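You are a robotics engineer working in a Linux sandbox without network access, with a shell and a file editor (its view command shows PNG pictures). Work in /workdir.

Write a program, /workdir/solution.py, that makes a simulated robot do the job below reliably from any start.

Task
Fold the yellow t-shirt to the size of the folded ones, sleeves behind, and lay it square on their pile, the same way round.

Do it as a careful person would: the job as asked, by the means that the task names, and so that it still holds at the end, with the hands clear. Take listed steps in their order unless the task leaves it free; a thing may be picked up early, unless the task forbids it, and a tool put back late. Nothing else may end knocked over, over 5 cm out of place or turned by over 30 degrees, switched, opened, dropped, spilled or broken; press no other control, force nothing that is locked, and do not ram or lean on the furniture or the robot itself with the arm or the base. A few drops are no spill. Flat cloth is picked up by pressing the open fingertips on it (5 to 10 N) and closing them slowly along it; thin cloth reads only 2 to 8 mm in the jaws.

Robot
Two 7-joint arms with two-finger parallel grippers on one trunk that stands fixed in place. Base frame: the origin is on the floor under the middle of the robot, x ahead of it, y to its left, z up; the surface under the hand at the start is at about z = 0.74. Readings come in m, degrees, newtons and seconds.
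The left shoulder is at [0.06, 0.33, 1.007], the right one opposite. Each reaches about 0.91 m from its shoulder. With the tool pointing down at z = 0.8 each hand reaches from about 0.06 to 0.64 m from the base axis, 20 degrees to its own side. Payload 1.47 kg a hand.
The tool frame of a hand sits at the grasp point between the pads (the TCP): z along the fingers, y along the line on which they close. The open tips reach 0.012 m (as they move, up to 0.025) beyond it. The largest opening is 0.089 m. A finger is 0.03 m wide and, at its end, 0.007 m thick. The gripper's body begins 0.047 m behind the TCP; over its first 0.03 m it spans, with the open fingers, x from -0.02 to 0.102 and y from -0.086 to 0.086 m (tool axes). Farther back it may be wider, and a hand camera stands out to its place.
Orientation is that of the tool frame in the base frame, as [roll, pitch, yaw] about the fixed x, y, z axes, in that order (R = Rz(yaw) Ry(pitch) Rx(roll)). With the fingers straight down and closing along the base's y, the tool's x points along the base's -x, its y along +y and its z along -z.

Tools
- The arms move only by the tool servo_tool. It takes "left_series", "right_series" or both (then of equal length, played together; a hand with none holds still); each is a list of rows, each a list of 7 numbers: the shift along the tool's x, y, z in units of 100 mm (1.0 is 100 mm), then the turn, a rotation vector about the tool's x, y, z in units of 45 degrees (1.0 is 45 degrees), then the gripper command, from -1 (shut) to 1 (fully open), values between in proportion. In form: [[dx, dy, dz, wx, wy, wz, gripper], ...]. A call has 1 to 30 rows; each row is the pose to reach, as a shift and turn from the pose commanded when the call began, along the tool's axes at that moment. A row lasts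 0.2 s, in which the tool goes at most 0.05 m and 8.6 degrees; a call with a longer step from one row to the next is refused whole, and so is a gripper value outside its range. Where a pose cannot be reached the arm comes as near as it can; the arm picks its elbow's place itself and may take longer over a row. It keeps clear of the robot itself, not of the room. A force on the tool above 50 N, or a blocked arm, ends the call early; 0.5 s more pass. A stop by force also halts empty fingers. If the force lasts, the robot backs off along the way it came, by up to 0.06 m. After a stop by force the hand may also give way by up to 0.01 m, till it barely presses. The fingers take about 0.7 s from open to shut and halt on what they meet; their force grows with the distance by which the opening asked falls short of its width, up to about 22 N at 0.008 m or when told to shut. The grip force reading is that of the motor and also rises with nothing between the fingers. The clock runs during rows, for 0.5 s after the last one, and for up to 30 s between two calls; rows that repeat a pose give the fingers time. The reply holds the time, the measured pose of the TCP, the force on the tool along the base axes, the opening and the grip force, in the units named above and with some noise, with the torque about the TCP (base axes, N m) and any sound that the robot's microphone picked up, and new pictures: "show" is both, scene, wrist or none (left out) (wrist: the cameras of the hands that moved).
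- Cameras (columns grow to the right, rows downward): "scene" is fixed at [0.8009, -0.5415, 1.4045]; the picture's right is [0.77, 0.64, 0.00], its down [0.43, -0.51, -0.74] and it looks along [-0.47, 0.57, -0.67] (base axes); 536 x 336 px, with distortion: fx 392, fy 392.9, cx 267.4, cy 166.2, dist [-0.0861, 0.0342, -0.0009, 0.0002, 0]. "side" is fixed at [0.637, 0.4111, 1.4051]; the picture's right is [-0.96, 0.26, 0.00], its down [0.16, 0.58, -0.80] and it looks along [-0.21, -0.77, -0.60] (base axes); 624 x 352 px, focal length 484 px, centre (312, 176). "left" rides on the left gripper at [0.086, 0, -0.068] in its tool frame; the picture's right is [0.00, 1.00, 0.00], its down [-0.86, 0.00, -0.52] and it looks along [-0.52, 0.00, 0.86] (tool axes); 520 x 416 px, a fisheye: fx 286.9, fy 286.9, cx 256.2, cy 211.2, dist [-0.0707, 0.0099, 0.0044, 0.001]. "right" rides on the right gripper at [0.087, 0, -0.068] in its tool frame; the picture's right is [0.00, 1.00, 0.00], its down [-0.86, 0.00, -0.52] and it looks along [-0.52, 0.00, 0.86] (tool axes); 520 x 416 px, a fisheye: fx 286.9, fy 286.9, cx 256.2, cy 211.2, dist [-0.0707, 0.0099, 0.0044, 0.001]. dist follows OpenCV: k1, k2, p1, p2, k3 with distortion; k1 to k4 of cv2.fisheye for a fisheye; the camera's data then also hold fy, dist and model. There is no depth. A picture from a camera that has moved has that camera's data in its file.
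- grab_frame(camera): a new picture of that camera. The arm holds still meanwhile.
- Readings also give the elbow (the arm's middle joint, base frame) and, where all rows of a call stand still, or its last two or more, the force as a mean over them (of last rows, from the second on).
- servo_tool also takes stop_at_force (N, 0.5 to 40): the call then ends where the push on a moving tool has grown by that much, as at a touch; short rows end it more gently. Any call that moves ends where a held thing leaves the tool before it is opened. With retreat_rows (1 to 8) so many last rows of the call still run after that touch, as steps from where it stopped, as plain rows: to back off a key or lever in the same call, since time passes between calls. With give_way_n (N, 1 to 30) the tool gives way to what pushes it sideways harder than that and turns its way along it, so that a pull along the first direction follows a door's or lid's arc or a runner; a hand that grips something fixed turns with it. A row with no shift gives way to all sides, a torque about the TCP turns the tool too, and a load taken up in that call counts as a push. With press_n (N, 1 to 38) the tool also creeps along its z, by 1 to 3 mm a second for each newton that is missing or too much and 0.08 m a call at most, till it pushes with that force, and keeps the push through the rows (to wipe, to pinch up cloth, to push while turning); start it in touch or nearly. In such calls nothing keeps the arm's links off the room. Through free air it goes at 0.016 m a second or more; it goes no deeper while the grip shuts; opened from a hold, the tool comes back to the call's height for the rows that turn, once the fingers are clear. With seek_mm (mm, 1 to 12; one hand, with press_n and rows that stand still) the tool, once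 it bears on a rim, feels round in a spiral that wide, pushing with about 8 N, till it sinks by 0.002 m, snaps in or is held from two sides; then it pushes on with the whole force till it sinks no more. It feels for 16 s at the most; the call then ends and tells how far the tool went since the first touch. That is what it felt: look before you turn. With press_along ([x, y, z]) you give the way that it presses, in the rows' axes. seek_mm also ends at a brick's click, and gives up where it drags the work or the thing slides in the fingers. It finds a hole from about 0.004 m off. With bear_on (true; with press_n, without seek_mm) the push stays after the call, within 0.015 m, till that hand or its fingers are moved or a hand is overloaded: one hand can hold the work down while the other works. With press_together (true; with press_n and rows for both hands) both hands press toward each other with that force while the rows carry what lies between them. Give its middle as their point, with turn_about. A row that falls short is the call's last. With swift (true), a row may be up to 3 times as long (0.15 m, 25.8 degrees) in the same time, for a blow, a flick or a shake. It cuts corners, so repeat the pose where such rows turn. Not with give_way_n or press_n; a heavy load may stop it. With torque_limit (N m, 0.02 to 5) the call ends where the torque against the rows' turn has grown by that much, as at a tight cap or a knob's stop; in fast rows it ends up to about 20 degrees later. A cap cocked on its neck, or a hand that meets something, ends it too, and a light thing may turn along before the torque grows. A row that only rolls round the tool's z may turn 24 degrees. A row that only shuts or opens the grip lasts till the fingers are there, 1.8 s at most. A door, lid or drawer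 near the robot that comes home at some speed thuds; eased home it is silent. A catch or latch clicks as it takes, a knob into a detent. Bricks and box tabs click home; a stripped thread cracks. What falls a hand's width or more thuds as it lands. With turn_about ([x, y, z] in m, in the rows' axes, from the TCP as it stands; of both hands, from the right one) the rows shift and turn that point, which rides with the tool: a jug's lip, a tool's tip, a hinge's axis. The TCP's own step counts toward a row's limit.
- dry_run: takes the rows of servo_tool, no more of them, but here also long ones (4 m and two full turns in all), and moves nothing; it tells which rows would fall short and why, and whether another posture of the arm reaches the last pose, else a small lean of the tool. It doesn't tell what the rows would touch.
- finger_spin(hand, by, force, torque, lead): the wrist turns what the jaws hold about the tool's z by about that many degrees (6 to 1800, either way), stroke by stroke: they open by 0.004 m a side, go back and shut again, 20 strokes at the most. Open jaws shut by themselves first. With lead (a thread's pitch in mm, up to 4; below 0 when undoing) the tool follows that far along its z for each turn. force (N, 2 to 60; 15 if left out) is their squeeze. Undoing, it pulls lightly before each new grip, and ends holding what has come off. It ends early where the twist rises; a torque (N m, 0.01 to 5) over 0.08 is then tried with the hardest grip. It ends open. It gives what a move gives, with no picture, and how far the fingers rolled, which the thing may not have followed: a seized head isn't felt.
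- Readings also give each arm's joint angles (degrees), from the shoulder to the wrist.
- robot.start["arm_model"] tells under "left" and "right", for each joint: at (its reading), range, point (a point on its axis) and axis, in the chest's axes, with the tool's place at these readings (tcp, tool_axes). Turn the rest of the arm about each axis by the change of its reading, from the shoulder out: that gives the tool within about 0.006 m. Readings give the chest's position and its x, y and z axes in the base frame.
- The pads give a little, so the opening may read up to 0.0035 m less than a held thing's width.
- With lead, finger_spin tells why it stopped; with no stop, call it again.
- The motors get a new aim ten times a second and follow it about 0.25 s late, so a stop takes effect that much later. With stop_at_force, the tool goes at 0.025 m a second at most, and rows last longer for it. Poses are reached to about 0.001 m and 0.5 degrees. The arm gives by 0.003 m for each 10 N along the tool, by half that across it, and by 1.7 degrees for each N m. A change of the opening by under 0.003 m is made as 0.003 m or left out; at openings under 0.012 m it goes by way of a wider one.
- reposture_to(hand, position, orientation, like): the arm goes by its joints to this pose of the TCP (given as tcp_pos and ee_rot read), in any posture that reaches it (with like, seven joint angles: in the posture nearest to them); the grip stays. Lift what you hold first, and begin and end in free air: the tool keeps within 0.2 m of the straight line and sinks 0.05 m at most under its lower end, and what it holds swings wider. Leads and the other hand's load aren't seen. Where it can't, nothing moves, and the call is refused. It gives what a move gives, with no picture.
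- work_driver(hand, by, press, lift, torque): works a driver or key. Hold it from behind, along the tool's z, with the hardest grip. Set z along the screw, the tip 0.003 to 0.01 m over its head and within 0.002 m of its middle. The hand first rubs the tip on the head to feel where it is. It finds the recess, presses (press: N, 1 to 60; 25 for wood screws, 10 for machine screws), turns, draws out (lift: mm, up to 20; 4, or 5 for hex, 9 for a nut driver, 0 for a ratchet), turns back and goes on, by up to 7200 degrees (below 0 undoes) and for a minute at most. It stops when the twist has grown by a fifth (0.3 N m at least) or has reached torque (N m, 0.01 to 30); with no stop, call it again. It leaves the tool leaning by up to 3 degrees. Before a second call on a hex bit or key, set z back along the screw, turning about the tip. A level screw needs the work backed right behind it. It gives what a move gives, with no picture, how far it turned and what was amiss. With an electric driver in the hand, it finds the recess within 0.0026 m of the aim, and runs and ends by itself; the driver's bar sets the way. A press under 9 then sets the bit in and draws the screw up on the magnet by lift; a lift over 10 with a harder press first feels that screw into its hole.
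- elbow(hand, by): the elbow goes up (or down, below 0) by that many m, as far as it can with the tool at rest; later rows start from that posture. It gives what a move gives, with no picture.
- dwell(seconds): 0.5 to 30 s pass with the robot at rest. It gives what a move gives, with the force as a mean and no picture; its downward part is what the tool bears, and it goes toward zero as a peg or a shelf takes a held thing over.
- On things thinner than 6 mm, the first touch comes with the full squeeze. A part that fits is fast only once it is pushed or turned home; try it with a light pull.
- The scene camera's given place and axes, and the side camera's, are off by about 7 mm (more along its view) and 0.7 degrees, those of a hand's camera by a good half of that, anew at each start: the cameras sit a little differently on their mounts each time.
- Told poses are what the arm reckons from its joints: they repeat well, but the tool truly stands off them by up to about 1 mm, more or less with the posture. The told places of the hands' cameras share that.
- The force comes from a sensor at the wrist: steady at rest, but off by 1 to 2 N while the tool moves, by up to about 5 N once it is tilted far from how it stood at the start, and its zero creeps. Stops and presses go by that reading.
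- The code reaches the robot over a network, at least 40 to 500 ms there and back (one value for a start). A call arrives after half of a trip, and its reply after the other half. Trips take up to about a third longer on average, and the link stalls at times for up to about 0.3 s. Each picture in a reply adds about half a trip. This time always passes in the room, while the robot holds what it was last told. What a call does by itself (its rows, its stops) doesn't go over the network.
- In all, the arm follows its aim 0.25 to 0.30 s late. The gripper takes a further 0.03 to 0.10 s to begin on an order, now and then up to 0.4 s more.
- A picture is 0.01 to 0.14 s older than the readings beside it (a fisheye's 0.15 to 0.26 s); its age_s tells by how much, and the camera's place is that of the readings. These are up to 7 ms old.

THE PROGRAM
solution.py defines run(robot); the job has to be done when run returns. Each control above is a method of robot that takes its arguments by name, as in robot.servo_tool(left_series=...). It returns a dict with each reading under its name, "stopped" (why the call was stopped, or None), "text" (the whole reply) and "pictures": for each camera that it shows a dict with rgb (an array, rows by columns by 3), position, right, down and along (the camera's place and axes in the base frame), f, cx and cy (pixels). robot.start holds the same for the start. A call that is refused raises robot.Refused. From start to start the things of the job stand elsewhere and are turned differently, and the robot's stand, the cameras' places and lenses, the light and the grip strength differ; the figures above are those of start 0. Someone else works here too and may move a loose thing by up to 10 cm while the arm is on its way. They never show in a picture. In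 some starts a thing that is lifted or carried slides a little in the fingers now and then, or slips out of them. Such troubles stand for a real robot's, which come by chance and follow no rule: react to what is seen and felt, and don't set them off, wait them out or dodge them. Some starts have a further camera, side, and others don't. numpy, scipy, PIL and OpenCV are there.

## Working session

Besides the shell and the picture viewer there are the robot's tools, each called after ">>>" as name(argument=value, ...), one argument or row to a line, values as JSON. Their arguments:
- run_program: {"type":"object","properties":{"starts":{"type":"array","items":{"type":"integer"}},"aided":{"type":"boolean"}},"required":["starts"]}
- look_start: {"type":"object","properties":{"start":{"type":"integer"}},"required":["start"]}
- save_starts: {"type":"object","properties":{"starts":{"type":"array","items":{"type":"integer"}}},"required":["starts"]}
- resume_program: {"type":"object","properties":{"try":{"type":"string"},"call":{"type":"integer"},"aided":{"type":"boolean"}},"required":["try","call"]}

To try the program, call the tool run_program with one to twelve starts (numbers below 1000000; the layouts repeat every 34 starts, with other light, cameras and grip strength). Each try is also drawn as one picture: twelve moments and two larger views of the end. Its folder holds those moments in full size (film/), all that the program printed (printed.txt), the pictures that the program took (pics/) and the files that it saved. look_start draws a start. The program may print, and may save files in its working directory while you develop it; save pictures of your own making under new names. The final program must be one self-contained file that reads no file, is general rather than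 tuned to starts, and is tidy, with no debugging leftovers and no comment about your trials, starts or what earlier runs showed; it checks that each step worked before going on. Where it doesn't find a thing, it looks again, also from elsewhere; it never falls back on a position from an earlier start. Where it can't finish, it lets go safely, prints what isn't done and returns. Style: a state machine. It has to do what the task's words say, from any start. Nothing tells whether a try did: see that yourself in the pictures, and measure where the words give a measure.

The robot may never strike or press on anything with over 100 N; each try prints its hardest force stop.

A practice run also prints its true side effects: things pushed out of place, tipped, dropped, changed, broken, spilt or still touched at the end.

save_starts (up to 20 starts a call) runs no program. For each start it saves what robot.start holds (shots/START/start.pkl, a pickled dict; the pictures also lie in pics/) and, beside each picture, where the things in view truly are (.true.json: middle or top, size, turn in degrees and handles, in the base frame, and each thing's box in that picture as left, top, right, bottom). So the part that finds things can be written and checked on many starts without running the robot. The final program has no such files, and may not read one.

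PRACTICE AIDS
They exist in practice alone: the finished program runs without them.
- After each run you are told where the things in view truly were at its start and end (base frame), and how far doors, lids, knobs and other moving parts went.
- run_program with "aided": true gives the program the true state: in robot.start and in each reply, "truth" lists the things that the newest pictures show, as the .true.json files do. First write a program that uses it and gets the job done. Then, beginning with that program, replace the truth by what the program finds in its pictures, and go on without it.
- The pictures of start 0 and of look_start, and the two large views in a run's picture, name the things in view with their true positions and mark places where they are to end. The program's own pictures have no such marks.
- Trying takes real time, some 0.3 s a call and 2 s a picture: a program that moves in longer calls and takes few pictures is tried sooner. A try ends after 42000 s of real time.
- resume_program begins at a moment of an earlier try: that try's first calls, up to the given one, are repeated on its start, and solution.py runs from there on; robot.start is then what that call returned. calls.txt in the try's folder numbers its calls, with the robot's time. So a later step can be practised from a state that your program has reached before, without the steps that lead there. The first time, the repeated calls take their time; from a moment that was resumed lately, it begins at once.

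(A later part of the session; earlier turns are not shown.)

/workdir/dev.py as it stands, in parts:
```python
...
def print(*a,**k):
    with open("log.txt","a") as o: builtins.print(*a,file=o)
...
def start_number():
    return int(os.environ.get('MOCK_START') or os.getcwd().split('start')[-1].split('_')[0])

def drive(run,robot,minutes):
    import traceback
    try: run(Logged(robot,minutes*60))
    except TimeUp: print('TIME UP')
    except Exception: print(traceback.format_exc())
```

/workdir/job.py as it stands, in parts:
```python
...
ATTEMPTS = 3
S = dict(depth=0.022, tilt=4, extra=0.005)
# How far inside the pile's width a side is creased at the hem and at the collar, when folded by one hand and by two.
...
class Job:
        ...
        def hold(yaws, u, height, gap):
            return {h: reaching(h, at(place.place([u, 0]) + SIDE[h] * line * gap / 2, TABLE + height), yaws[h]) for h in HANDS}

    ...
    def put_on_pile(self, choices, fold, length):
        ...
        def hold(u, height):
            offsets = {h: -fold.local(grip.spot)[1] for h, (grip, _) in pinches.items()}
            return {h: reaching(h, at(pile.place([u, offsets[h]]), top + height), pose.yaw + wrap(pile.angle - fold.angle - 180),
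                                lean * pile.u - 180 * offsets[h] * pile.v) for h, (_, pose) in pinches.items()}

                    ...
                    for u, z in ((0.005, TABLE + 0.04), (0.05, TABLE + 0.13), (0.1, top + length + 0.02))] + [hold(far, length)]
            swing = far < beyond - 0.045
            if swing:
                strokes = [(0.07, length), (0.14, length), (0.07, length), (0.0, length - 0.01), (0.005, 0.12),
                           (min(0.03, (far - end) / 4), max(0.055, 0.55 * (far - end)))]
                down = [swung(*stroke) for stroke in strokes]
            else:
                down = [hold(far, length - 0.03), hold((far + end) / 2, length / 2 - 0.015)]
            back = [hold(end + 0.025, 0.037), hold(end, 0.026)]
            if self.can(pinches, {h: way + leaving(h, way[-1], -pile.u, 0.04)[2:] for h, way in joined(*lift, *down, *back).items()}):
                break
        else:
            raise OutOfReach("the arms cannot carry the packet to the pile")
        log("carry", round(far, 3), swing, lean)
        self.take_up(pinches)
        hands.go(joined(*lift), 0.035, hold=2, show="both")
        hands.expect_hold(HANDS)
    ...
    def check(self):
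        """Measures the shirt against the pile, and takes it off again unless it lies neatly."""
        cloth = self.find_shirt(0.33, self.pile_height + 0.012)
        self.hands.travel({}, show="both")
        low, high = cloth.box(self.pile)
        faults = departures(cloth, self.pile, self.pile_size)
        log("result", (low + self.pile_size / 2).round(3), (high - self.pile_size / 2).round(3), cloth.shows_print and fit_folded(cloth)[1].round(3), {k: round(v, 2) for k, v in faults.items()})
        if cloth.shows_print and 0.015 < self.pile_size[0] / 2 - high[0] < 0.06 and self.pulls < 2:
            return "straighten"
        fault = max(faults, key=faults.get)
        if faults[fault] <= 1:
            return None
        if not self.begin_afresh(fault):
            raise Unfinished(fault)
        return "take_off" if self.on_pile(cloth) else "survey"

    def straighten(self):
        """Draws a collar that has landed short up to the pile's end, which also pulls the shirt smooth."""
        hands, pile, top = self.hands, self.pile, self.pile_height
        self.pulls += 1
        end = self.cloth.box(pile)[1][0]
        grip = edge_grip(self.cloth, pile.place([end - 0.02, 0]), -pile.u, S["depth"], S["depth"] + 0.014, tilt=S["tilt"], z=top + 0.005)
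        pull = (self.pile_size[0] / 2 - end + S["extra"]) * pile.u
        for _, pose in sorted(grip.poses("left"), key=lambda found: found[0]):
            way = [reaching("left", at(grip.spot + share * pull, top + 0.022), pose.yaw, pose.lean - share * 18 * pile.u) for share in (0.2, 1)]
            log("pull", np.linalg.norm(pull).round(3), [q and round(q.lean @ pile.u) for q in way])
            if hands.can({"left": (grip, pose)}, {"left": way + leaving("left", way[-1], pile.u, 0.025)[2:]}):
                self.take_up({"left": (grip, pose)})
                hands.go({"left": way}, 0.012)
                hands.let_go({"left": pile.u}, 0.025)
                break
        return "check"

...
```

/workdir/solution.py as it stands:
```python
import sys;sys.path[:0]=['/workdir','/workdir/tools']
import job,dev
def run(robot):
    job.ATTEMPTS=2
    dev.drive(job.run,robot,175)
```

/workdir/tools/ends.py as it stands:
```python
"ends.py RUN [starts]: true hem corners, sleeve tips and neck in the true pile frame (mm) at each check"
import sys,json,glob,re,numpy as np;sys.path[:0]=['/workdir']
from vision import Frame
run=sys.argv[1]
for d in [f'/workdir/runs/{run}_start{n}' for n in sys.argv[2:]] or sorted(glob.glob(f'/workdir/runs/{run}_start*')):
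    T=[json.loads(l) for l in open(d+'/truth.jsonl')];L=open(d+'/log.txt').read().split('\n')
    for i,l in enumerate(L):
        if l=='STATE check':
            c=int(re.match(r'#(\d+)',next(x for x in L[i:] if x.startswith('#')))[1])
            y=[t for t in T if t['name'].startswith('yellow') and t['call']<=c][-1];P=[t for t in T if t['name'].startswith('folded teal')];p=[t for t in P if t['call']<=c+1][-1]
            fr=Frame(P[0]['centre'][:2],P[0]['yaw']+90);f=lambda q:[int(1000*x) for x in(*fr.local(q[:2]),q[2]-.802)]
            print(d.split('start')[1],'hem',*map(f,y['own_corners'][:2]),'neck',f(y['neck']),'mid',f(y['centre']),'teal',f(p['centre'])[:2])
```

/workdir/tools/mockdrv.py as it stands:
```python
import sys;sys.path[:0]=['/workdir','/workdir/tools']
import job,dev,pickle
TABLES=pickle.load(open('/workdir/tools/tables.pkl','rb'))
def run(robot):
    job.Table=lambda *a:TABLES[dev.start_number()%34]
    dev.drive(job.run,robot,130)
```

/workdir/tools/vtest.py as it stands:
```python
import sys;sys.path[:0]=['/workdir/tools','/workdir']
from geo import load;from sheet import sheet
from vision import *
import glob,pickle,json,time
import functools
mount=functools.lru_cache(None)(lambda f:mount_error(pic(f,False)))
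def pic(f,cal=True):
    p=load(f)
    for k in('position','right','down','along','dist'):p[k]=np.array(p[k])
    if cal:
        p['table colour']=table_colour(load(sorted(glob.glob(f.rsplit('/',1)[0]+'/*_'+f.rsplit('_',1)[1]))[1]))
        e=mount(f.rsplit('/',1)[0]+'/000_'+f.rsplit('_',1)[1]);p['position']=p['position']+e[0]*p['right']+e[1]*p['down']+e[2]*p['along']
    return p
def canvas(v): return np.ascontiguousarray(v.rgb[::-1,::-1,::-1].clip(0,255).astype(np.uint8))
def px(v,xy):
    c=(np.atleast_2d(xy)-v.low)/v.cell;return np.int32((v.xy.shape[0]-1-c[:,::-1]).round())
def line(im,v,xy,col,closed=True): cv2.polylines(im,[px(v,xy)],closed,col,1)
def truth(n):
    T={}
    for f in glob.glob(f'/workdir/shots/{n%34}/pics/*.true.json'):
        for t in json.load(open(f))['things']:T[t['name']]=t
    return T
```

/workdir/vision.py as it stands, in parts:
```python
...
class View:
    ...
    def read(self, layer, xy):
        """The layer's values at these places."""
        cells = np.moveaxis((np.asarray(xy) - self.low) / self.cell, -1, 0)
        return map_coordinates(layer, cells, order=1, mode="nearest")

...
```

View /workdir/v/a.png

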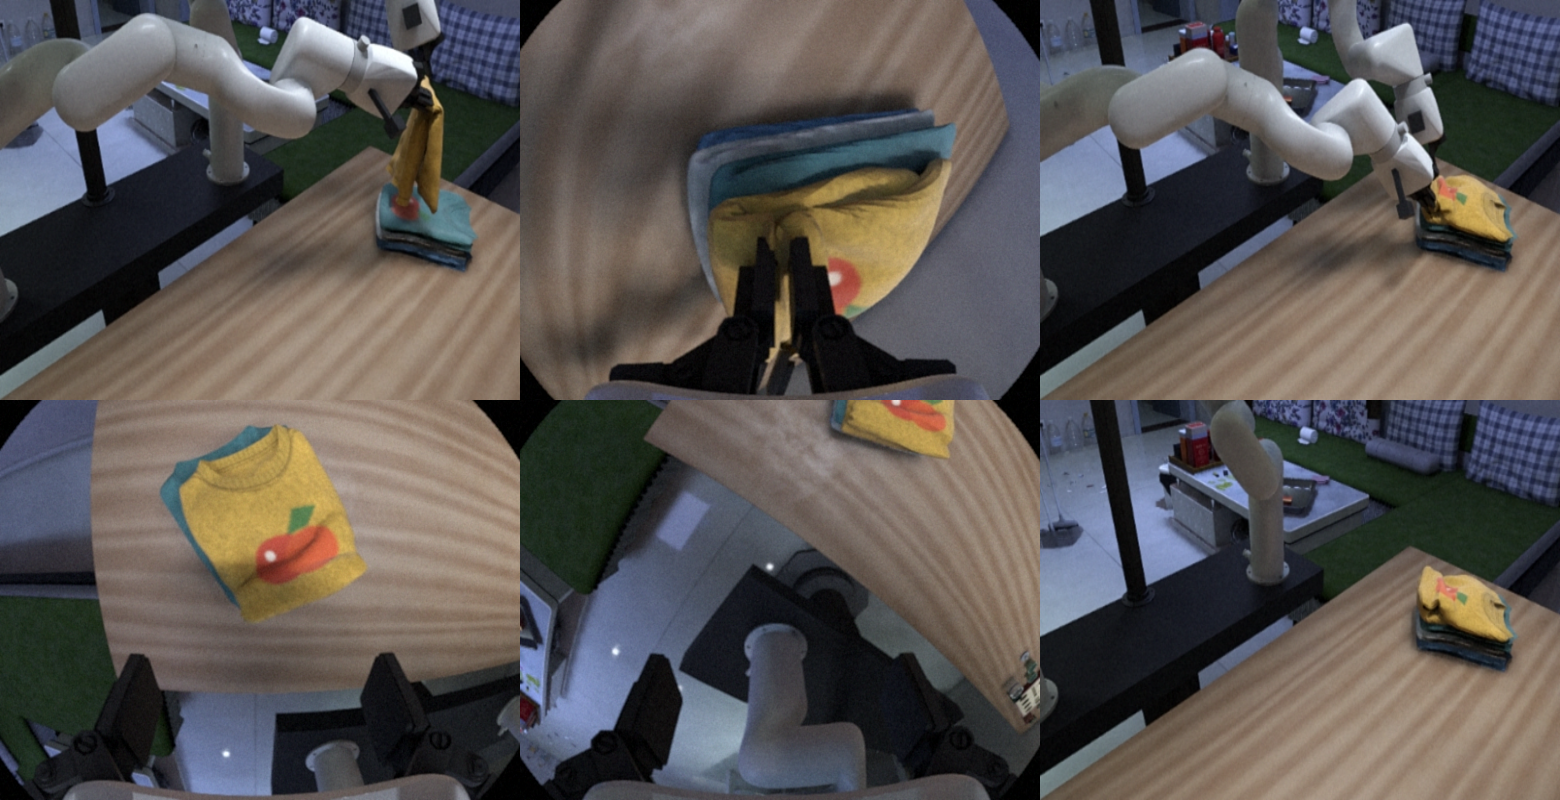

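```bash
cd /workdir; ls runs | grep -E '^01[23]'; grep -rlE 'note (D2|W2|S2)' runs | head; grep -rhE 'note (D2|D3|W2|S2|S1|Q2|U2|D )' runs/01[2-5]* | cut -c1-140 | head -40; sed -n '/^carry/,/STATE check/p' runs/022_start170/log.txt | grep -oE '^#[0-9]+ \[[^]]*\]' | tr '\n' ' '
```

```text
012_start6
013_start27
runs/015_start100/log.txt
note D rows 6 t 3.60 True u -0.081 hemL [0.11, 0.003] hemR [0.12, 0.004] neck [0.16, 0.006]
note D2 rows 10 t 3.50 True u -0.082 hemL [0.1, 0.004] hemR [0.095, 0.007] neck [0.15, 0.002]
note D3 rows 14 t 5.20 True u -0.081 hemL [0.11, 0.007] hemR [0.112, 0.003] neck [0.153, 0.002]
note W2 rows 10 t 4.10 True u -0.081 hemL [0.088, 0.008] hemR [0.099, 0.006] neck [0.132, 0.01]
note Q2 rows 9 t 3.90 True u -0.07 hemL [0.097, 0.005] hemR [0.094, 0.003] neck [0.126, 0.002]
note S1 rows 7 t 2.70 False u -0.071 hemL [0.034, 0.016] hemR [0.036, 0.005] neck [0.083, 0.002]
#115 [257.1|7229] #116 [261.3|7287] #117 [262.4|7339] #118 [265.1|7533] #119 [272.1|8209] #120 [273.1|8258] #121 [276.6|8455] #122 [279.1|8618] #123 [280.8|8626] #124 [282.9|8635] 
```

```bash
cd /workdir; python3 - <<'E'
def rep(a,b,n=1):
    global s
    assert s.count(a)==n,(a,s.count(a))
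    s=s.replace(a,b)
s=open('job.py').read()
rep('''            back = [hold(end + 0.025, 0.037), hold(end, 0.026)]''','''            taut = min(end, far - S["back"])
            back = [hold(taut + 0.025, 0.037), hold(taut, 0.026)]''')
rep('S = dict(depth=0.022, tilt=4, extra=0.005)','S = dict(depth=0.04, tilt=5, extra=0.005, back=0.105)')
rep('- high[0] < 0.06 and','- high[0] < 0.12 and')
rep('''        hands, pile, top = self.hands, self.pile, self.pile_height
        self.pulls += 1''','''        hands, pile, top = self.hands, self.pile, self.pile_height
        self.pulls += 1''')
open('job.py','w').write(s)
E
cat > tools/drv.py <<'E'
import sys;sys.path[:0]=['/workdir','/workdir/tools']
import job,dev
V={236:(.09,.04),270:(.09,.04),304:(.09,.028),338:(.12,.04),372:(.12,.04),406:(.12,.028),440:(.105,.052),474:(0,.03),508:(.15,.04)}
def run(robot):
    job.ATTEMPTS=1
    n=dev.start_number()
    if n in V: job.S.update(back=V[n][0],depth=V[n][1])
    dev.print(job.S)
    dev.drive(job.run,robot,200)
E
cp tools/drv.py solution.py; cp job.py old/job_023.py
(MOCK_FILE=/workdir/tools/mockdrv.py timeout 570 python3 tools/mock.py $(seq 0 33) | tr '\n' ';'; grep -E "^(TROUBLE|Trace|.*Error|ATTEMPT|UNFIN)" /tmp/mock/log.txt | cut -c1-100 | sort | uniq -c)
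```

```text
0 placed 169;1 placed 183;2 placed 169;3 placed 183;4 placed 168;5 placed 179;6 placed 158;7 placed 179;8 placed 159;9 placed 182;10 placed 156;11 placed 182;12 placed 159;13 placed 179;14 placed 157;15 placed 180;16 placed 161;17 placed 180;18 placed 159;19 placed 163;20 placed 158;21 placed 182;22 placed 157;23 placed 180;24 placed 164;25 placed 181;26 placed 171;27 placed 191;28 placed 156;29 placed 191;30 placed 171;31 placed 183;32 placed 161;33 placed 182;      2 TROUBLE lay_by_sleeves: the arms cannot take the shirt up by these corners
```

>>> run_program(
  starts=[236,270,304,338,372,406,440,474,508,237,217,204],
  aided=true,
)

```text
start 236: the program ran to its end; ended at 313 s after 129 calls; force stops 0; side effects: none; picture: runs/023_start236/film.png
truly, at the start (base frame, m): yellow t-shirt middle [0.611, 0.149, 0.766], its own corners (two of the hem, then the upper outer ends) [[0.626, 0.137, 0.741], [0.611, 0.202, 0.741], [0.6, 0.243, 0.745], [0.653, 0.059, 0.741]], the middle of its top edge [0.644, 0.259, 0.741], 24% lying open; caddy stopper middle [0.48, -0.41, 0.75], turned -90.0 degrees; folded teal t-shirt middle [0.586, 0.507, 0.792], turned -62.0 degrees; folded cream t-shirt middle [0.584, 0.502, 0.771], turned -60.0 degrees; bamboo tongs middle [0.58, -0.46, 0.748], turned -102.0 degrees
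truly, at the end (base frame, m): yellow t-shirt middle [0.552, 0.485, 0.818], its own corners (two of the hem, then the upper outer ends) [[0.608, 0.576, 0.806], [0.636, 0.495, 0.806], [0.546, 0.476, 0.807], [0.545, 0.49, 0.818]], the middle of its top edge [0.662, 0.529, 0.804], 25% lying open; porcelain jug middle [0.376, -0.487, 0.774], turned -130.0 degrees; small tea caddy middle [0.37, -0.575, 0.77], turned -90.0 degrees; small tea cup middle [0.47, -0.575, 0.758], turned -90.0 degrees; small tea cup middle [0.485, -0.49, 0.758], turned -90.0 degrees; caddy stopper middle [0.48, -0.41, 0.75], turned -90.0 degrees
Attempt 1: it is off the pile's edges.
The shirt is not folded on the pile: it is off the pile's edges.

start 270: the program ran to its end; ended at 278 s after 115 calls; force stops 0; side effects: none; picture: runs/023_start270/film.png
truly, at the start (base frame, m): yellow t-shirt middle [0.611, 0.149, 0.766], its own corners (two of the hem, then the upper outer ends) [[0.626, 0.137, 0.741], [0.611, 0.202, 0.741], [0.6, 0.243, 0.745], [0.653, 0.059, 0.741]], the middle of its top edge [0.644, 0.259, 0.741], 24% lying open; folded teal t-shirt middle [0.586, 0.507, 0.792], turned -62.0 degrees; folded cream t-shirt middle [0.584, 0.502, 0.771], turned -60.0 degrees; folded blue t-shirt middle [0.592, 0.5, 0.75], turned -63.0 degrees; caddy stopper middle [0.48, -0.41, 0.75], turned -90.0 degrees
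truly, at the end (base frame, m): yellow t-shirt middle [0.568, 0.504, 0.82], its own corners (two of the hem, then the upper outer ends) [[0.65, 0.554, 0.805], [0.654, 0.49, 0.808], [0.589, 0.521, 0.812], [0.574, 0.507, 0.826]], the middle of its top edge [0.663, 0.539, 0.807], 22% lying open; porcelain jug middle [0.376, -0.487, 0.774], turned -130.0 degrees; small tea caddy middle [0.37, -0.575, 0.77], turned -90.0 degrees; small tea cup middle [0.47, -0.575, 0.758], turned -90.0 degrees; small tea cup middle [0.485, -0.49, 0.758], turned -90.0 degrees; caddy stopper middle [0.48, -0.41, 0.75], turned -90.0 degrees
Attempt 1: it is not square on the pile.
The shirt is not folded on the pile: it is not square on the pile.

start 304: the program ran to its end; ended at 679 s after 281 calls; force stops 0; side effects: wash tee is still touched; picture: runs/023_start304/film.png
truly, at the start (base frame, m): yellow t-shirt middle [0.611, 0.149, 0.766], its own corners (two of the hem, then the upper outer ends) [[0.626, 0.137, 0.741], [0.611, 0.202, 0.741], [0.6, 0.243, 0.745], [0.653, 0.059, 0.741]], the middle of its top edge [0.644, 0.259, 0.741], 24% lying open; folded teal t-shirt middle [0.586, 0.507, 0.792], turned -62.0 degrees; folded cream t-shirt middle [0.584, 0.502, 0.771], turned -60.0 degrees; folded blue t-shirt middle [0.592, 0.5, 0.75], turned -63.0 degrees
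truly, at the end (base frame, m): yellow t-shirt middle [0.404, 0.06, 0.754], its own corners (two of the hem, then the upper outer ends) [[0.303, 0.102, 0.745], [0.305, 0.064, 0.744], [0.401, 0.022, 0.763], [0.418, 0.098, 0.762]], the middle of its top edge [0.305, 0.056, 0.742], 20% lying open; folded cream t-shirt middle [0.584, 0.502, 0.771], turned -60.0 degrees; folded blue t-shirt middle [0.592, 0.5, 0.75], turned -63.0 degrees; folded teal t-shirt middle [0.586, 0.507, 0.792], turned -62.0 degrees; caddy stopper middle [0.48, -0.41, 0.75], turned -90.0 degrees

start 338: the program ran to its end; ended at 290 s after 119 calls; force stops 0; side effects: none; picture: runs/023_start338/film.png
truly, at the start (base frame, m): yellow t-shirt middle [0.611, 0.149, 0.766], its own corners (two of the hem, then the upper outer ends) [[0.626, 0.137, 0.741], [0.611, 0.202, 0.741], [0.6, 0.243, 0.745], [0.653, 0.059, 0.741]], the middle of its top edge [0.644, 0.259, 0.741], 24% lying open; folded teal t-shirt middle [0.586, 0.507, 0.792], turned -62.0 degrees; folded cream t-shirt middle [0.584, 0.502, 0.771], turned -60.0 degrees; folded blue t-shirt middle [0.592, 0.5, 0.75], turned -63.0 degrees
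truly, at the end (base frame, m): yellow t-shirt middle [0.54, 0.478, 0.813], its own corners (two of the hem, then the upper outer ends) [[0.572, 0.565, 0.81], [0.615, 0.486, 0.807], [0.573, 0.508, 0.817], [0.548, 0.478, 0.82]], the middle of its top edge [0.662, 0.533, 0.805], 29% lying open; porcelain jug middle [0.376, -0.487, 0.774], turned -130.0 degrees; small tea caddy middle [0.37, -0.575, 0.77], turned -90.0 degrees; small tea cup middle [0.47, -0.575, 0.758], turned -90.0 degrees; small tea cup middle [0.485, -0.49, 0.758], turned -90.0 degrees; caddy stopper middle [0.48, -0.41, 0.75], turned -90.0 degrees
Attempt 1: it is off the pile's edges.
The shirt is not folded on the pile: it is off the pile's edges.

start 372: the program ran to its end; ended at 376 s after 140 calls; force stops 0; side effects: none; picture: runs/023_start372/film.png
truly, at the start (base frame, m): yellow t-shirt middle [0.611, 0.149, 0.766], its own corners (two of the hem, then the upper outer ends) [[0.626, 0.137, 0.741], [0.611, 0.202, 0.741], [0.6, 0.243, 0.745], [0.653, 0.059, 0.741]], the middle of its top edge [0.644, 0.259, 0.741], 24% lying open; folded teal t-shirt middle [0.586, 0.507, 0.792], turned -62.0 degrees; folded cream t-shirt middle [0.584, 0.502, 0.771], turned -60.0 degrees; folded blue t-shirt middle [0.592, 0.5, 0.75], turned -63.0 degrees; caddy stopper middle [0.48, -0.41, 0.75], turned -90.0 degrees
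truly, at the end (base frame, m): yellow t-shirt middle [0.577, 0.491, 0.815], its own corners (two of the hem, then the upper outer ends) [[0.628, 0.61, 0.813], [0.681, 0.512, 0.811], [0.597, 0.541, 0.808], [0.583, 0.504, 0.811]], the middle of its top edge [0.685, 0.529, 0.805], 28% lying open; porcelain jug middle [0.376, -0.487, 0.774], turned -130.0 degrees; small tea caddy middle [0.37, -0.575, 0.77], turned -90.0 degrees; small tea cup middle [0.47, -0.575, 0.758], turned -90.0 degrees; small tea cup middle [0.485, -0.49, 0.758], turned -90.0 degrees; caddy stopper middle [0.48, -0.41, 0.75], turned -90.0 degrees

start 406: the program ran to its end; ended at 324 s after 131 calls; force stops 0; side effects: none; picture: runs/023_start406/film.png
truly, at the start (base frame, m): yellow t-shirt middle [0.611, 0.149, 0.766], its own corners (two of the hem, then the upper outer ends) [[0.626, 0.137, 0.741], [0.611, 0.202, 0.741], [0.6, 0.243, 0.745], [0.653, 0.059, 0.741]], the middle of its top edge [0.644, 0.259, 0.741], 24% lying open; folded teal t-shirt middle [0.586, 0.507, 0.792], turned -62.0 degrees; folded cream t-shirt middle [0.584, 0.502, 0.771], turned -60.0 degrees; folded blue t-shirt middle [0.592, 0.5, 0.75], turned -63.0 degrees
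truly, at the end (base frame, m): yellow t-shirt middle [0.536, 0.475, 0.815], its own corners (two of the hem, then the upper outer ends) [[0.57, 0.559, 0.808], [0.608, 0.463, 0.809], [0.552, 0.517, 0.816], [0.549, 0.512, 0.825]], the middle of its top edge [0.671, 0.538, 0.804], 28% lying open; porcelain jug middle [0.376, -0.487, 0.774], turned -130.0 degrees; small tea caddy middle [0.37, -0.575, 0.77], turned -90.0 degrees; small tea cup middle [0.47, -0.575, 0.758], turned -90.0 degrees; small tea cup middle [0.485, -0.49, 0.758], turned -90.0 degrees; caddy stopper middle [0.48, -0.41, 0.75], turned -90.0 degrees
Attempt 1: it is off the pile's edges.
The shirt is not folded on the pile: it is off the pile's edges.

start 440: the program ran to its end; ended at 341 s after 141 calls; force stops 0; side effects: none; picture: runs/023_start440/film.png
truly, at the start (base frame, m): yellow t-shirt middle [0.611, 0.149, 0.766], its own corners (two of the hem, then the upper outer ends) [[0.626, 0.137, 0.741], [0.611, 0.202, 0.741], [0.6, 0.243, 0.745], [0.653, 0.059, 0.741]], the middle of its top edge [0.644, 0.259, 0.741], 24% lying open; folded teal t-shirt middle [0.586, 0.507, 0.792], turned -62.0 degrees; folded cream t-shirt middle [0.584, 0.502, 0.771], turned -60.0 degrees; folded blue t-shirt middle [0.592, 0.5, 0.75], turned -63.0 degrees
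truly, at the end (base frame, m): yellow t-shirt middle [0.532, 0.478, 0.816], its own corners (two of the hem, then the upper outer ends) [[0.56, 0.537, 0.812], [0.596, 0.436, 0.812], [0.551, 0.457, 0.813], [0.589, 0.471, 0.815]], the middle of its top edge [0.652, 0.555, 0.804], 28% lying open; porcelain jug middle [0.376, -0.487, 0.774], turned -130.0 degrees; small tea caddy middle [0.37, -0.575, 0.77], turned -90.0 degrees; small tea cup middle [0.47, -0.575, 0.758], turned -90.0 degrees; small tea cup middle [0.485, -0.49, 0.758], turned -90.0 degrees; caddy stopper middle [0.48, -0.41, 0.75], turned -90.0 degrees
Attempt 1: it is off the pile's edges.
The shirt is not folded on the pile: it is off the pile's edges.

start 474: the program ran to its end; ended at 234 s after 114 calls; force stops 0; side effects: none; picture: runs/023_start474/film.png
truly, at the start (base frame, m): yellow t-shirt middle [0.611, 0.149, 0.766], its own corners (two of the hem, then the upper outer ends) [[0.626, 0.137, 0.741], [0.611, 0.202, 0.741], [0.6, 0.243, 0.745], [0.653, 0.059, 0.741]], the middle of its top edge [0.644, 0.259, 0.741], 24% lying open; folded teal t-shirt middle [0.586, 0.507, 0.792], turned -62.0 degrees; folded cream t-shirt middle [0.584, 0.502, 0.771], turned -60.0 degrees
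truly, at the end (base frame, m): yellow t-shirt middle [0.556, 0.486, 0.82], its own corners (two of the hem, then the upper outer ends) [[0.615, 0.585, 0.806], [0.65, 0.499, 0.804], [0.559, 0.478, 0.807], [0.563, 0.488, 0.822]], the middle of its top edge [0.672, 0.525, 0.804], 24% lying open; porcelain jug middle [0.376, -0.487, 0.774], turned -130.0 degrees; small tea caddy middle [0.37, -0.575, 0.77], turned -90.0 degrees; small tea cup middle [0.47, -0.575, 0.758], turned -90.0 degrees; small tea cup middle [0.485, -0.49, 0.758], turned -90.0 degrees; caddy stopper middle [0.48, -0.41, 0.75], turned -90.0 degrees

start 508: the program ran to its end; ended at 653 s after 286 calls; force stops 0; side effects: none; picture: runs/023_start508/film.png
truly, at the start (base frame, m): yellow t-shirt middle [0.611, 0.149, 0.766], its own corners (two of the hem, then the upper outer ends) [[0.626, 0.137, 0.741], [0.611, 0.202, 0.741], [0.6, 0.243, 0.745], [0.653, 0.059, 0.741]], the middle of its top edge [0.644, 0.259, 0.741], 24% lying open; folded teal t-shirt middle [0.586, 0.507, 0.792], turned -62.0 degrees; folded cream t-shirt middle [0.584, 0.502, 0.771], turned -60.0 degrees; folded blue t-shirt middle [0.592, 0.5, 0.75], turned -63.0 degrees; caddy stopper middle [0.48, -0.41, 0.75], turned -90.0 degrees; bamboo tongs middle [0.58, -0.46, 0.748], turned -102.0 degrees
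truly, at the end (base frame, m): yellow t-shirt middle [0.521, 0.468, 0.811], its own corners (two of the hem, then the upper outer ends) [[0.534, 0.563, 0.807], [0.574, 0.455, 0.811], [0.516, 0.489, 0.807], [0.518, 0.477, 0.815]], the middle of its top edge [0.666, 0.507, 0.804], 27% lying open; porcelain jug middle [0.376, -0.487, 0.774], turned -130.0 degrees; small tea caddy middle [0.37, -0.575, 0.77], turned -90.0 degrees; small tea cup middle [0.47, -0.575, 0.758], turned -90.0 degrees; small tea cup middle [0.485, -0.49, 0.758], turned -90.0 degrees; caddy stopper middle [0.48, -0.41, 0.75], turned -90.0 degrees
Attempt 1: a part of it sticks out.
The shirt is not folded on the pile: a part of it sticks out.

start 237: the program ran to its end; ended at 252 s after 93 calls; force stops 0; side effects: none; picture: runs/023_start237/film.png
truly, at the start (base frame, m): yellow t-shirt middle [0.55, 0.085, 0.766], its own corners (two of the hem, then the upper outer ends) [[0.564, 0.072, 0.741], [0.556, 0.138, 0.741], [0.55, 0.18, 0.745], [0.581, -0.008, 0.741]], the middle of its top edge [0.596, 0.191, 0.741], 24% lying open; folded teal t-shirt middle [0.668, 0.39, 0.792], turned -91.0 degrees; folded cream t-shirt middle [0.668, 0.39, 0.771], turned -90.0 degrees
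truly, at the end (base frame, m): yellow t-shirt middle [0.657, 0.388, 0.823], its own corners (two of the hem, then the upper outer ends) [[0.668, 0.41, 0.804], [0.71, 0.342, 0.807], [0.726, 0.408, 0.833], [0.649, 0.389, 0.807]], the middle of its top edge [0.741, 0.386, 0.804], 22% lying open; porcelain jug middle [0.426, -0.537, 0.774], turned -130.0 degrees; small tea caddy middle [0.42, -0.625, 0.77], turned -90.0 degrees

start 217: the program ran to its end; ended at 259 s after 105 calls; force stops 0; side effects: none; picture: runs/023_start217/film.png
truly, at the start (base frame, m): yellow t-shirt middle [0.566, -0.034, 0.766], its own corners (two of the hem, then the upper outer ends) [[0.585, -0.035, 0.741], [0.535, 0.01, 0.741], [0.503, 0.037, 0.745], [0.651, -0.084, 0.741]], the middle of its top edge [0.531, 0.075, 0.741], 24% lying open; caddy stopper middle [0.53, -0.56, 0.75], turned -90.0 degrees; folded teal t-shirt middle [0.665, 0.324, 0.792], turned -94.0 degrees; bamboo tongs middle [0.63, -0.61, 0.748], turned -102.0 degrees; folded cream t-shirt middle [0.663, 0.322, 0.771], turned -93.0 degrees; small tea cup middle [0.535, -0.64, 0.758], turned -90.0 degrees; porcelain jug middle [0.426, -0.637, 0.774], turned -130.0 degrees; folded blue t-shirt middle [0.669, 0.314, 0.75], turned -96.0 degrees; leaflet middle [0.839, -0.565, 0.873], turned -90.0 degrees
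truly, at the end (base frame, m): yellow t-shirt middle [0.656, 0.322, 0.819], its own corners (two of the hem, then the upper outer ends) [[0.736, 0.41, 0.812], [0.757, 0.261, 0.806], [0.673, 0.309, 0.808], [0.675, 0.268, 0.823]], the middle of its top edge [0.766, 0.329, 0.804], 25% lying open; porcelain jug middle [0.426, -0.637, 0.774], turned -130.0 degrees

start 204: the program ran to its end; ended at 271 s after 111 calls; force stops 0; side effects: none; picture: runs/023_start204/film.png
truly, at the start (base frame, m): yellow t-shirt middle [0.635, -0.174, 0.766], its own corners (two of the hem, then the upper outer ends) [[0.653, -0.18, 0.741], [0.618, -0.123, 0.741], [0.596, -0.088, 0.745], [0.703, -0.246, 0.741]], the middle of its top edge [0.633, -0.059, 0.741], 24% lying open; folded teal t-shirt middle [0.679, 0.262, 0.792], turned -59.0 degrees; folded cream t-shirt middle [0.677, 0.257, 0.771], turned -58.0 degrees; folded blue t-shirt middle [0.685, 0.255, 0.75], turned -61.0 degrees
truly, at the end (base frame, m): yellow t-shirt middle [0.677, 0.253, 0.817], its own corners (two of the hem, then the upper outer ends) [[0.748, 0.354, 0.813], [0.772, 0.266, 0.812], [0.693, 0.307, 0.814], [0.732, 0.226, 0.818]], the middle of its top edge [0.773, 0.312, 0.804], 26% lying open
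```

```bash
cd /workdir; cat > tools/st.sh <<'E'
r=$1; shift
for n in $@; do echo "== $n: $(grep -E '^STATE' /workdir/runs/${r}_start$n/log.txt | cut -c7- | tr '\n' ' ' | sed 's/assess //g;s/fold_side/fs/g;s/lay_by_//g')"; grep -E '^(TROUBLE|result|packet|TIME|Trace|carry|pull)' /workdir/runs/${r}_start$n/log.txt | sed "s/it is not of the pile's size/sz/;s/it is off the pile's edges/ed/;s/it is not square on the pile/sq/;s/its collar is off the middle/col/;s/a part of it sticks out/jut/;s/np.float64//g;s/[\"'():]//g;s/0\./\./g;s/  */ /g" | cut -c1-170; done
E
bash tools/st.sh 023 236 270 304 338 372 406 440 474 508 237 217 204; python3 tools/ends.py 023 236 270 338 372 406 440 474 508 237 217 204;  python3 tools/chk.py v/c23.png 6 023 236 270 338 372 406 440 474 508 237 217 204
```

```text
== 236: survey spread sleeves hem turn hem fs fs fs fold_hem carry check straighten check straighten check 
packet [.221 .162] [ .219 -.086] [.439 .077]
carry -.052 True 25
result [-.034 .001] [-.048 -.009] [.213 .178] {sz .62, ed 2.08, sq .05, col .53, jut .37}
pull .053 [-9, -17]
result [-.028 .004] [-.024 -.01 ] [.228 .173] {sz .65, ed 1.21, sq .44, col .61, jut .3}
pull .029 [-9, -17]
result [-.026 .007] [-.024 -.009] [.23 .173] {sz .69, ed 1.14, sq .41, col .48, jut .38}
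== 270: survey spread hem turn hem fs fs fs fold_hem carry check straighten check 
packet [.217 .161] [ .227 -.08 ] [.444 .08 ]
carry -.051 True 25
result [-.038 .004] [-.058 -.02 ] [.207 .165] {sz 1.04, ed 2.51, sq .18, col .16, jut .5}
pull .063 [-9, -17]
result [-.012 .007] [-.002 .003] [.221 .164] {sz 1.08, ed np.float32.85, sq 1.49, col .17, jut .27}
== 304: survey spread sleeves hem turn hem fs fs fs fold_hem carry draw_out spread spread hem fs fs fs fold_hem carry draw_out spread spread hem fs fs fs fold_hem carry 
packet [.216 .164] [ .218 -.082] [.435 .082]
TROUBLE carry the arms cannot carry the packet to the pile
packet [.214 .168] [ .227 -.08 ] [.441 .088]
TROUBLE carry the arms cannot carry the packet to the pile
packet [.214 .16 ] [ .221 -.08 ] [.434 .081]
carry -.052 True 5
TIME UP
== 338: survey spread hem turn hem fs fs fs fold_hem carry check straighten check straighten check 
packet [.216 .183] [ .222 -.089] [.438 .094]
carry -.042 True 25
result [-.02 -.01] [-.073 .002] [.171 .199] {sz 2.39, ed 3.16, sq .28, col .23, jut .23}
pull .078 [-9, -17]
result [-.031 -.012] [-.019 .002] [.231 .198] {sz .46, ed 1.36, sq 1.02, col .66, jut .67}
pull .024 [-9, -17]
result [-.034 -.01 ] [-.017 .003] [.233 .197] {sz .38, ed 1.5, sq 1.1, col .62, jut .68}
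== 372: survey spread sleeves hem turn hem fs fs fs fold_hem recover fs fold_hem carry check straighten check 
TROUBLE fold_hem stopped in row 2 right hand the force on the tool changed by as much as was asked; the commanded pose now lies on the rows line, as far along as the tool
packet [.227 .182] [ .226 -.093] [.454 .088]
carry -.046 True 25
result [-.036 -.014] [-.102 .002] [.223 .206] {sz .72, ed 4.45, sq 4.9, col 1.98, jut 2.07}
pull .107 [-9, -15]
result [-.005 -.013] [-.004 .007] [.234 .207] {sz .76, ed np.float32.85, sq .44, col .35, jut .75}
== 406: survey spread sleeves hem turn hem fs fs fs fold_hem carry check straighten check straighten check 
packet [.217 .168] [ .218 -.083] [.435 .085]
carry -.051 True 25
result [-.024 . ] [-.075 -.006] [.176 .182] {sz 2.24, ed 3.26, sq .26, col .19, jut .64}
pull .08 [-9, -15]
result [-.038 -.001] [-.039 -.01 ] [.226 .18 ] {sz .38, ed 1.68, sq .06, col .38, jut .43}
pull .044 [-9, -11]
result [-.04 -.001] [-.019 -.01 ] [.247 .179] {sz .87, ed 1.74, sq .08, col .44, jut .38}
== 440: survey spread sleeves hem turn hem hem fs fs fs fold_hem carry check straighten check straighten check 
packet [.218 .164] [ .221 -.082] [.439 .082]
carry -.052 True 25
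result [-.037 .002] [-.053 .008] [.209 .193] {sz .76, ed 2.3, sq .43, col .02, jut .43}
pull .058 [-9, -17]
result [-.039 -. ] [-.036 .006] [.235 .193] {sz .34, ed 1.69, sq .35, col .28, jut .98}
pull .041 [-9, -17]
result [-.042 -.002] [-.029 .004] [.247 .192] {sz .9, ed 1.84, sq .67, col .32, jut .85}
== 474: survey spread hem turn hem fs fs fs fold_hem carry check straighten check 
packet [.218 .168] [ .223 -.084] [.44 .084]
carry -.042 True 25
result [-.023 -.004] [-.023 -.012] [.222 .176] {sz .43, ed 1.01, sq .34, col .48, jut .61}
pull .028 [-9, -15]
result [-.02 -.004] [-.015 -.013] [.225 .173] {sz .6, ed .89, sq .51, col .54, jut .39}
== 508: survey spread hem turn hem hem recover hem fs fs fs fold_hem carry draw_out draw_out spread hem turn hem hem turn hem fs fs fs fold_hem carry recover fs carry check straighten check straighten check 
TROUBLE lay_by_hem stopped in row 2 right hand the force on the tool changed by as much as was asked; the commanded pose now lies on the rows line, as far along as the to
packet [.216 .168] [ .224 -.08 ] [.44 .089]
TROUBLE carry the arms cannot carry the packet to the pile
TROUBLE carry a hand did not arrive
packet [.214 .176] [ .221 -.098] [.435 .078]
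carry -.041 True 25
result [-.055 -.011] [-.11 -. ] [.182 .197] {sz 2.02, ed 4.79, sq 1.02, col .4, jut 1.1}
pull .115 [-9, -15]
result [-.049 -.011] [-.019 . ] [.234 .202] {sz .57, ed 2.14, sq 1.99, col .57, jut 1.33}
pull .024 [-9, -15]
result [-.054 -.01 ] [-.022 .001] [.263 .2 ] {sz 1.5, ed 2.33, sq .28, col .06, jut 2.47}
== 237: survey spread hem turn hem fs fs fs fold_hem carry check 
packet [.216 .164] [ .217 -.08 ] [.434 .083]
carry .025 True 25
result [ .002 -.002] [-.013 -.004] [.217 .19 ] {sz .62, ed .58, sq .14, col .31, jut .48}
== 217: survey spread sleeves hem turn hem fs fs fs fold_hem carry check 
packet [.222 .171] [ .218 -.087] [.44 .084]
carry .114 False 25
result [ .002 -.002] [.001 .005] [.227 .197] {sz .31, ed .22, sq .07, col .0, jut .8}
== 204: survey spread sleeves hem turn hem fs fs fs fs fold_hem carry check 
packet [.219 .162] [ .213 -.08 ] [.429 .082]
carry .074 True 25
result [-.005 -.013] [ .01 -.007] [.235 .197] {sz .33, ed .54, sq .7, col .07, jut .85}
236 hem [40, 42, 7] [42, -32, 10] neck [49, -17, 2] mid [-56, -4, 13] teal [0, 0]
236 hem [53, 51, 5] [39, -33, 6] neck [65, -19, 3] mid [-43, -4, 15] teal [0, 0]
236 hem [51, 50, 4] [38, -34, 4] neck [77, -16, 2] mid [-40, -3, 15] teal [-1, 0]
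270 hem [39, 12, 5] [25, -43, 13] neck [38, -8, 4] mid [-60, -6, 14] teal [0, 0]
270 hem [78, 11, 3] [52, -46, 6] neck [83, -7, 5] mid [-17, 5, 17] teal [0, 0]
338 hem [16, 58, 15] [13, -31, 11] neck [31, -7, 3] mid [-77, -4, 4] teal [0, 0]
338 hem [17, 57, 9] [18, -32, 5] neck [83, -13, 2] mid [-51, -4, 10] teal [0, 0]
338 hem [14, 57, 8] [15, -32, 5] neck [79, -12, 3] mid [-54, -4, 10] teal [-4, 0]
372 hem [7, 58, 10] [-3, -41, 10] neck [3, -29, 7] mid [-97, -8, -4] teal [0, 0]
372 hem [85, 71, 10] [86, -40, 9] neck [97, -27, 3] mid [-15, -9, 12] teal [17, 1]
406 hem [10, 51, 7] [-1, -45, 9] neck [24, -11, 2] mid [-79, -4, 5] teal [0, 0]
406 hem [10, 53, 5] [1, -48, 10] neck [73, -14, 3] mid [-64, -5, 10] teal [-2, 0]
406 hem [10, 53, 6] [-1, -49, 7] neck [89, -12, 2] mid [-59, -4, 12] teal [-5, 0]
440 hem [-1, 39, 9] [-16, -61, 10] neck [50, 14, 2] mid [-70, 1, 10] teal [0, 0]
440 hem [-4, 38, 10] [-19, -64, 10] neck [73, 10, 2] mid [-63, 2, 11] teal [-5, 0]
440 hem [-8, 38, 10] [-24, -67, 10] neck [80, 11, 2] mid [-61, 0, 13] teal [-12, 0]
474 hem [63, 57, 5] [54, -36, 4] neck [77, -22, 2] mid [-38, -4, 17] teal [0, 0]
474 hem [62, 55, 4] [52, -37, 2] neck [84, -24, 2] mid [-36, -4, 17] teal [-1, 0]
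508 hem [-16, 71, 16] [-36, -41, 18] neck [-11, -32, 3] mid [-110, -9, -7] teal [0, 0]
508 hem [-15, 73, 7] [-31, -39, 9] neck [68, -33, 2] mid [-73, -4, 9] teal [0, 0]
508 hem [-19, 73, 5] [-35, -40, 9] neck [70, -37, 2] mid [-75, -3, 9] teal [-3, 0]
237 hem [0, 19, 2] [42, -47, 5] neck [73, -2, 2] mid [-10, -2, 20] teal [0, 0]
217 hem [64, 90, 10] [96, -56, 4] neck [100, 12, 2] mid [-8, -2, 16] teal [0, 0]
204 hem [106, 43, 10] [81, -44, 10] neck [106, -5, 2] mid [-6, -6, 14] teal [0, 0]
```

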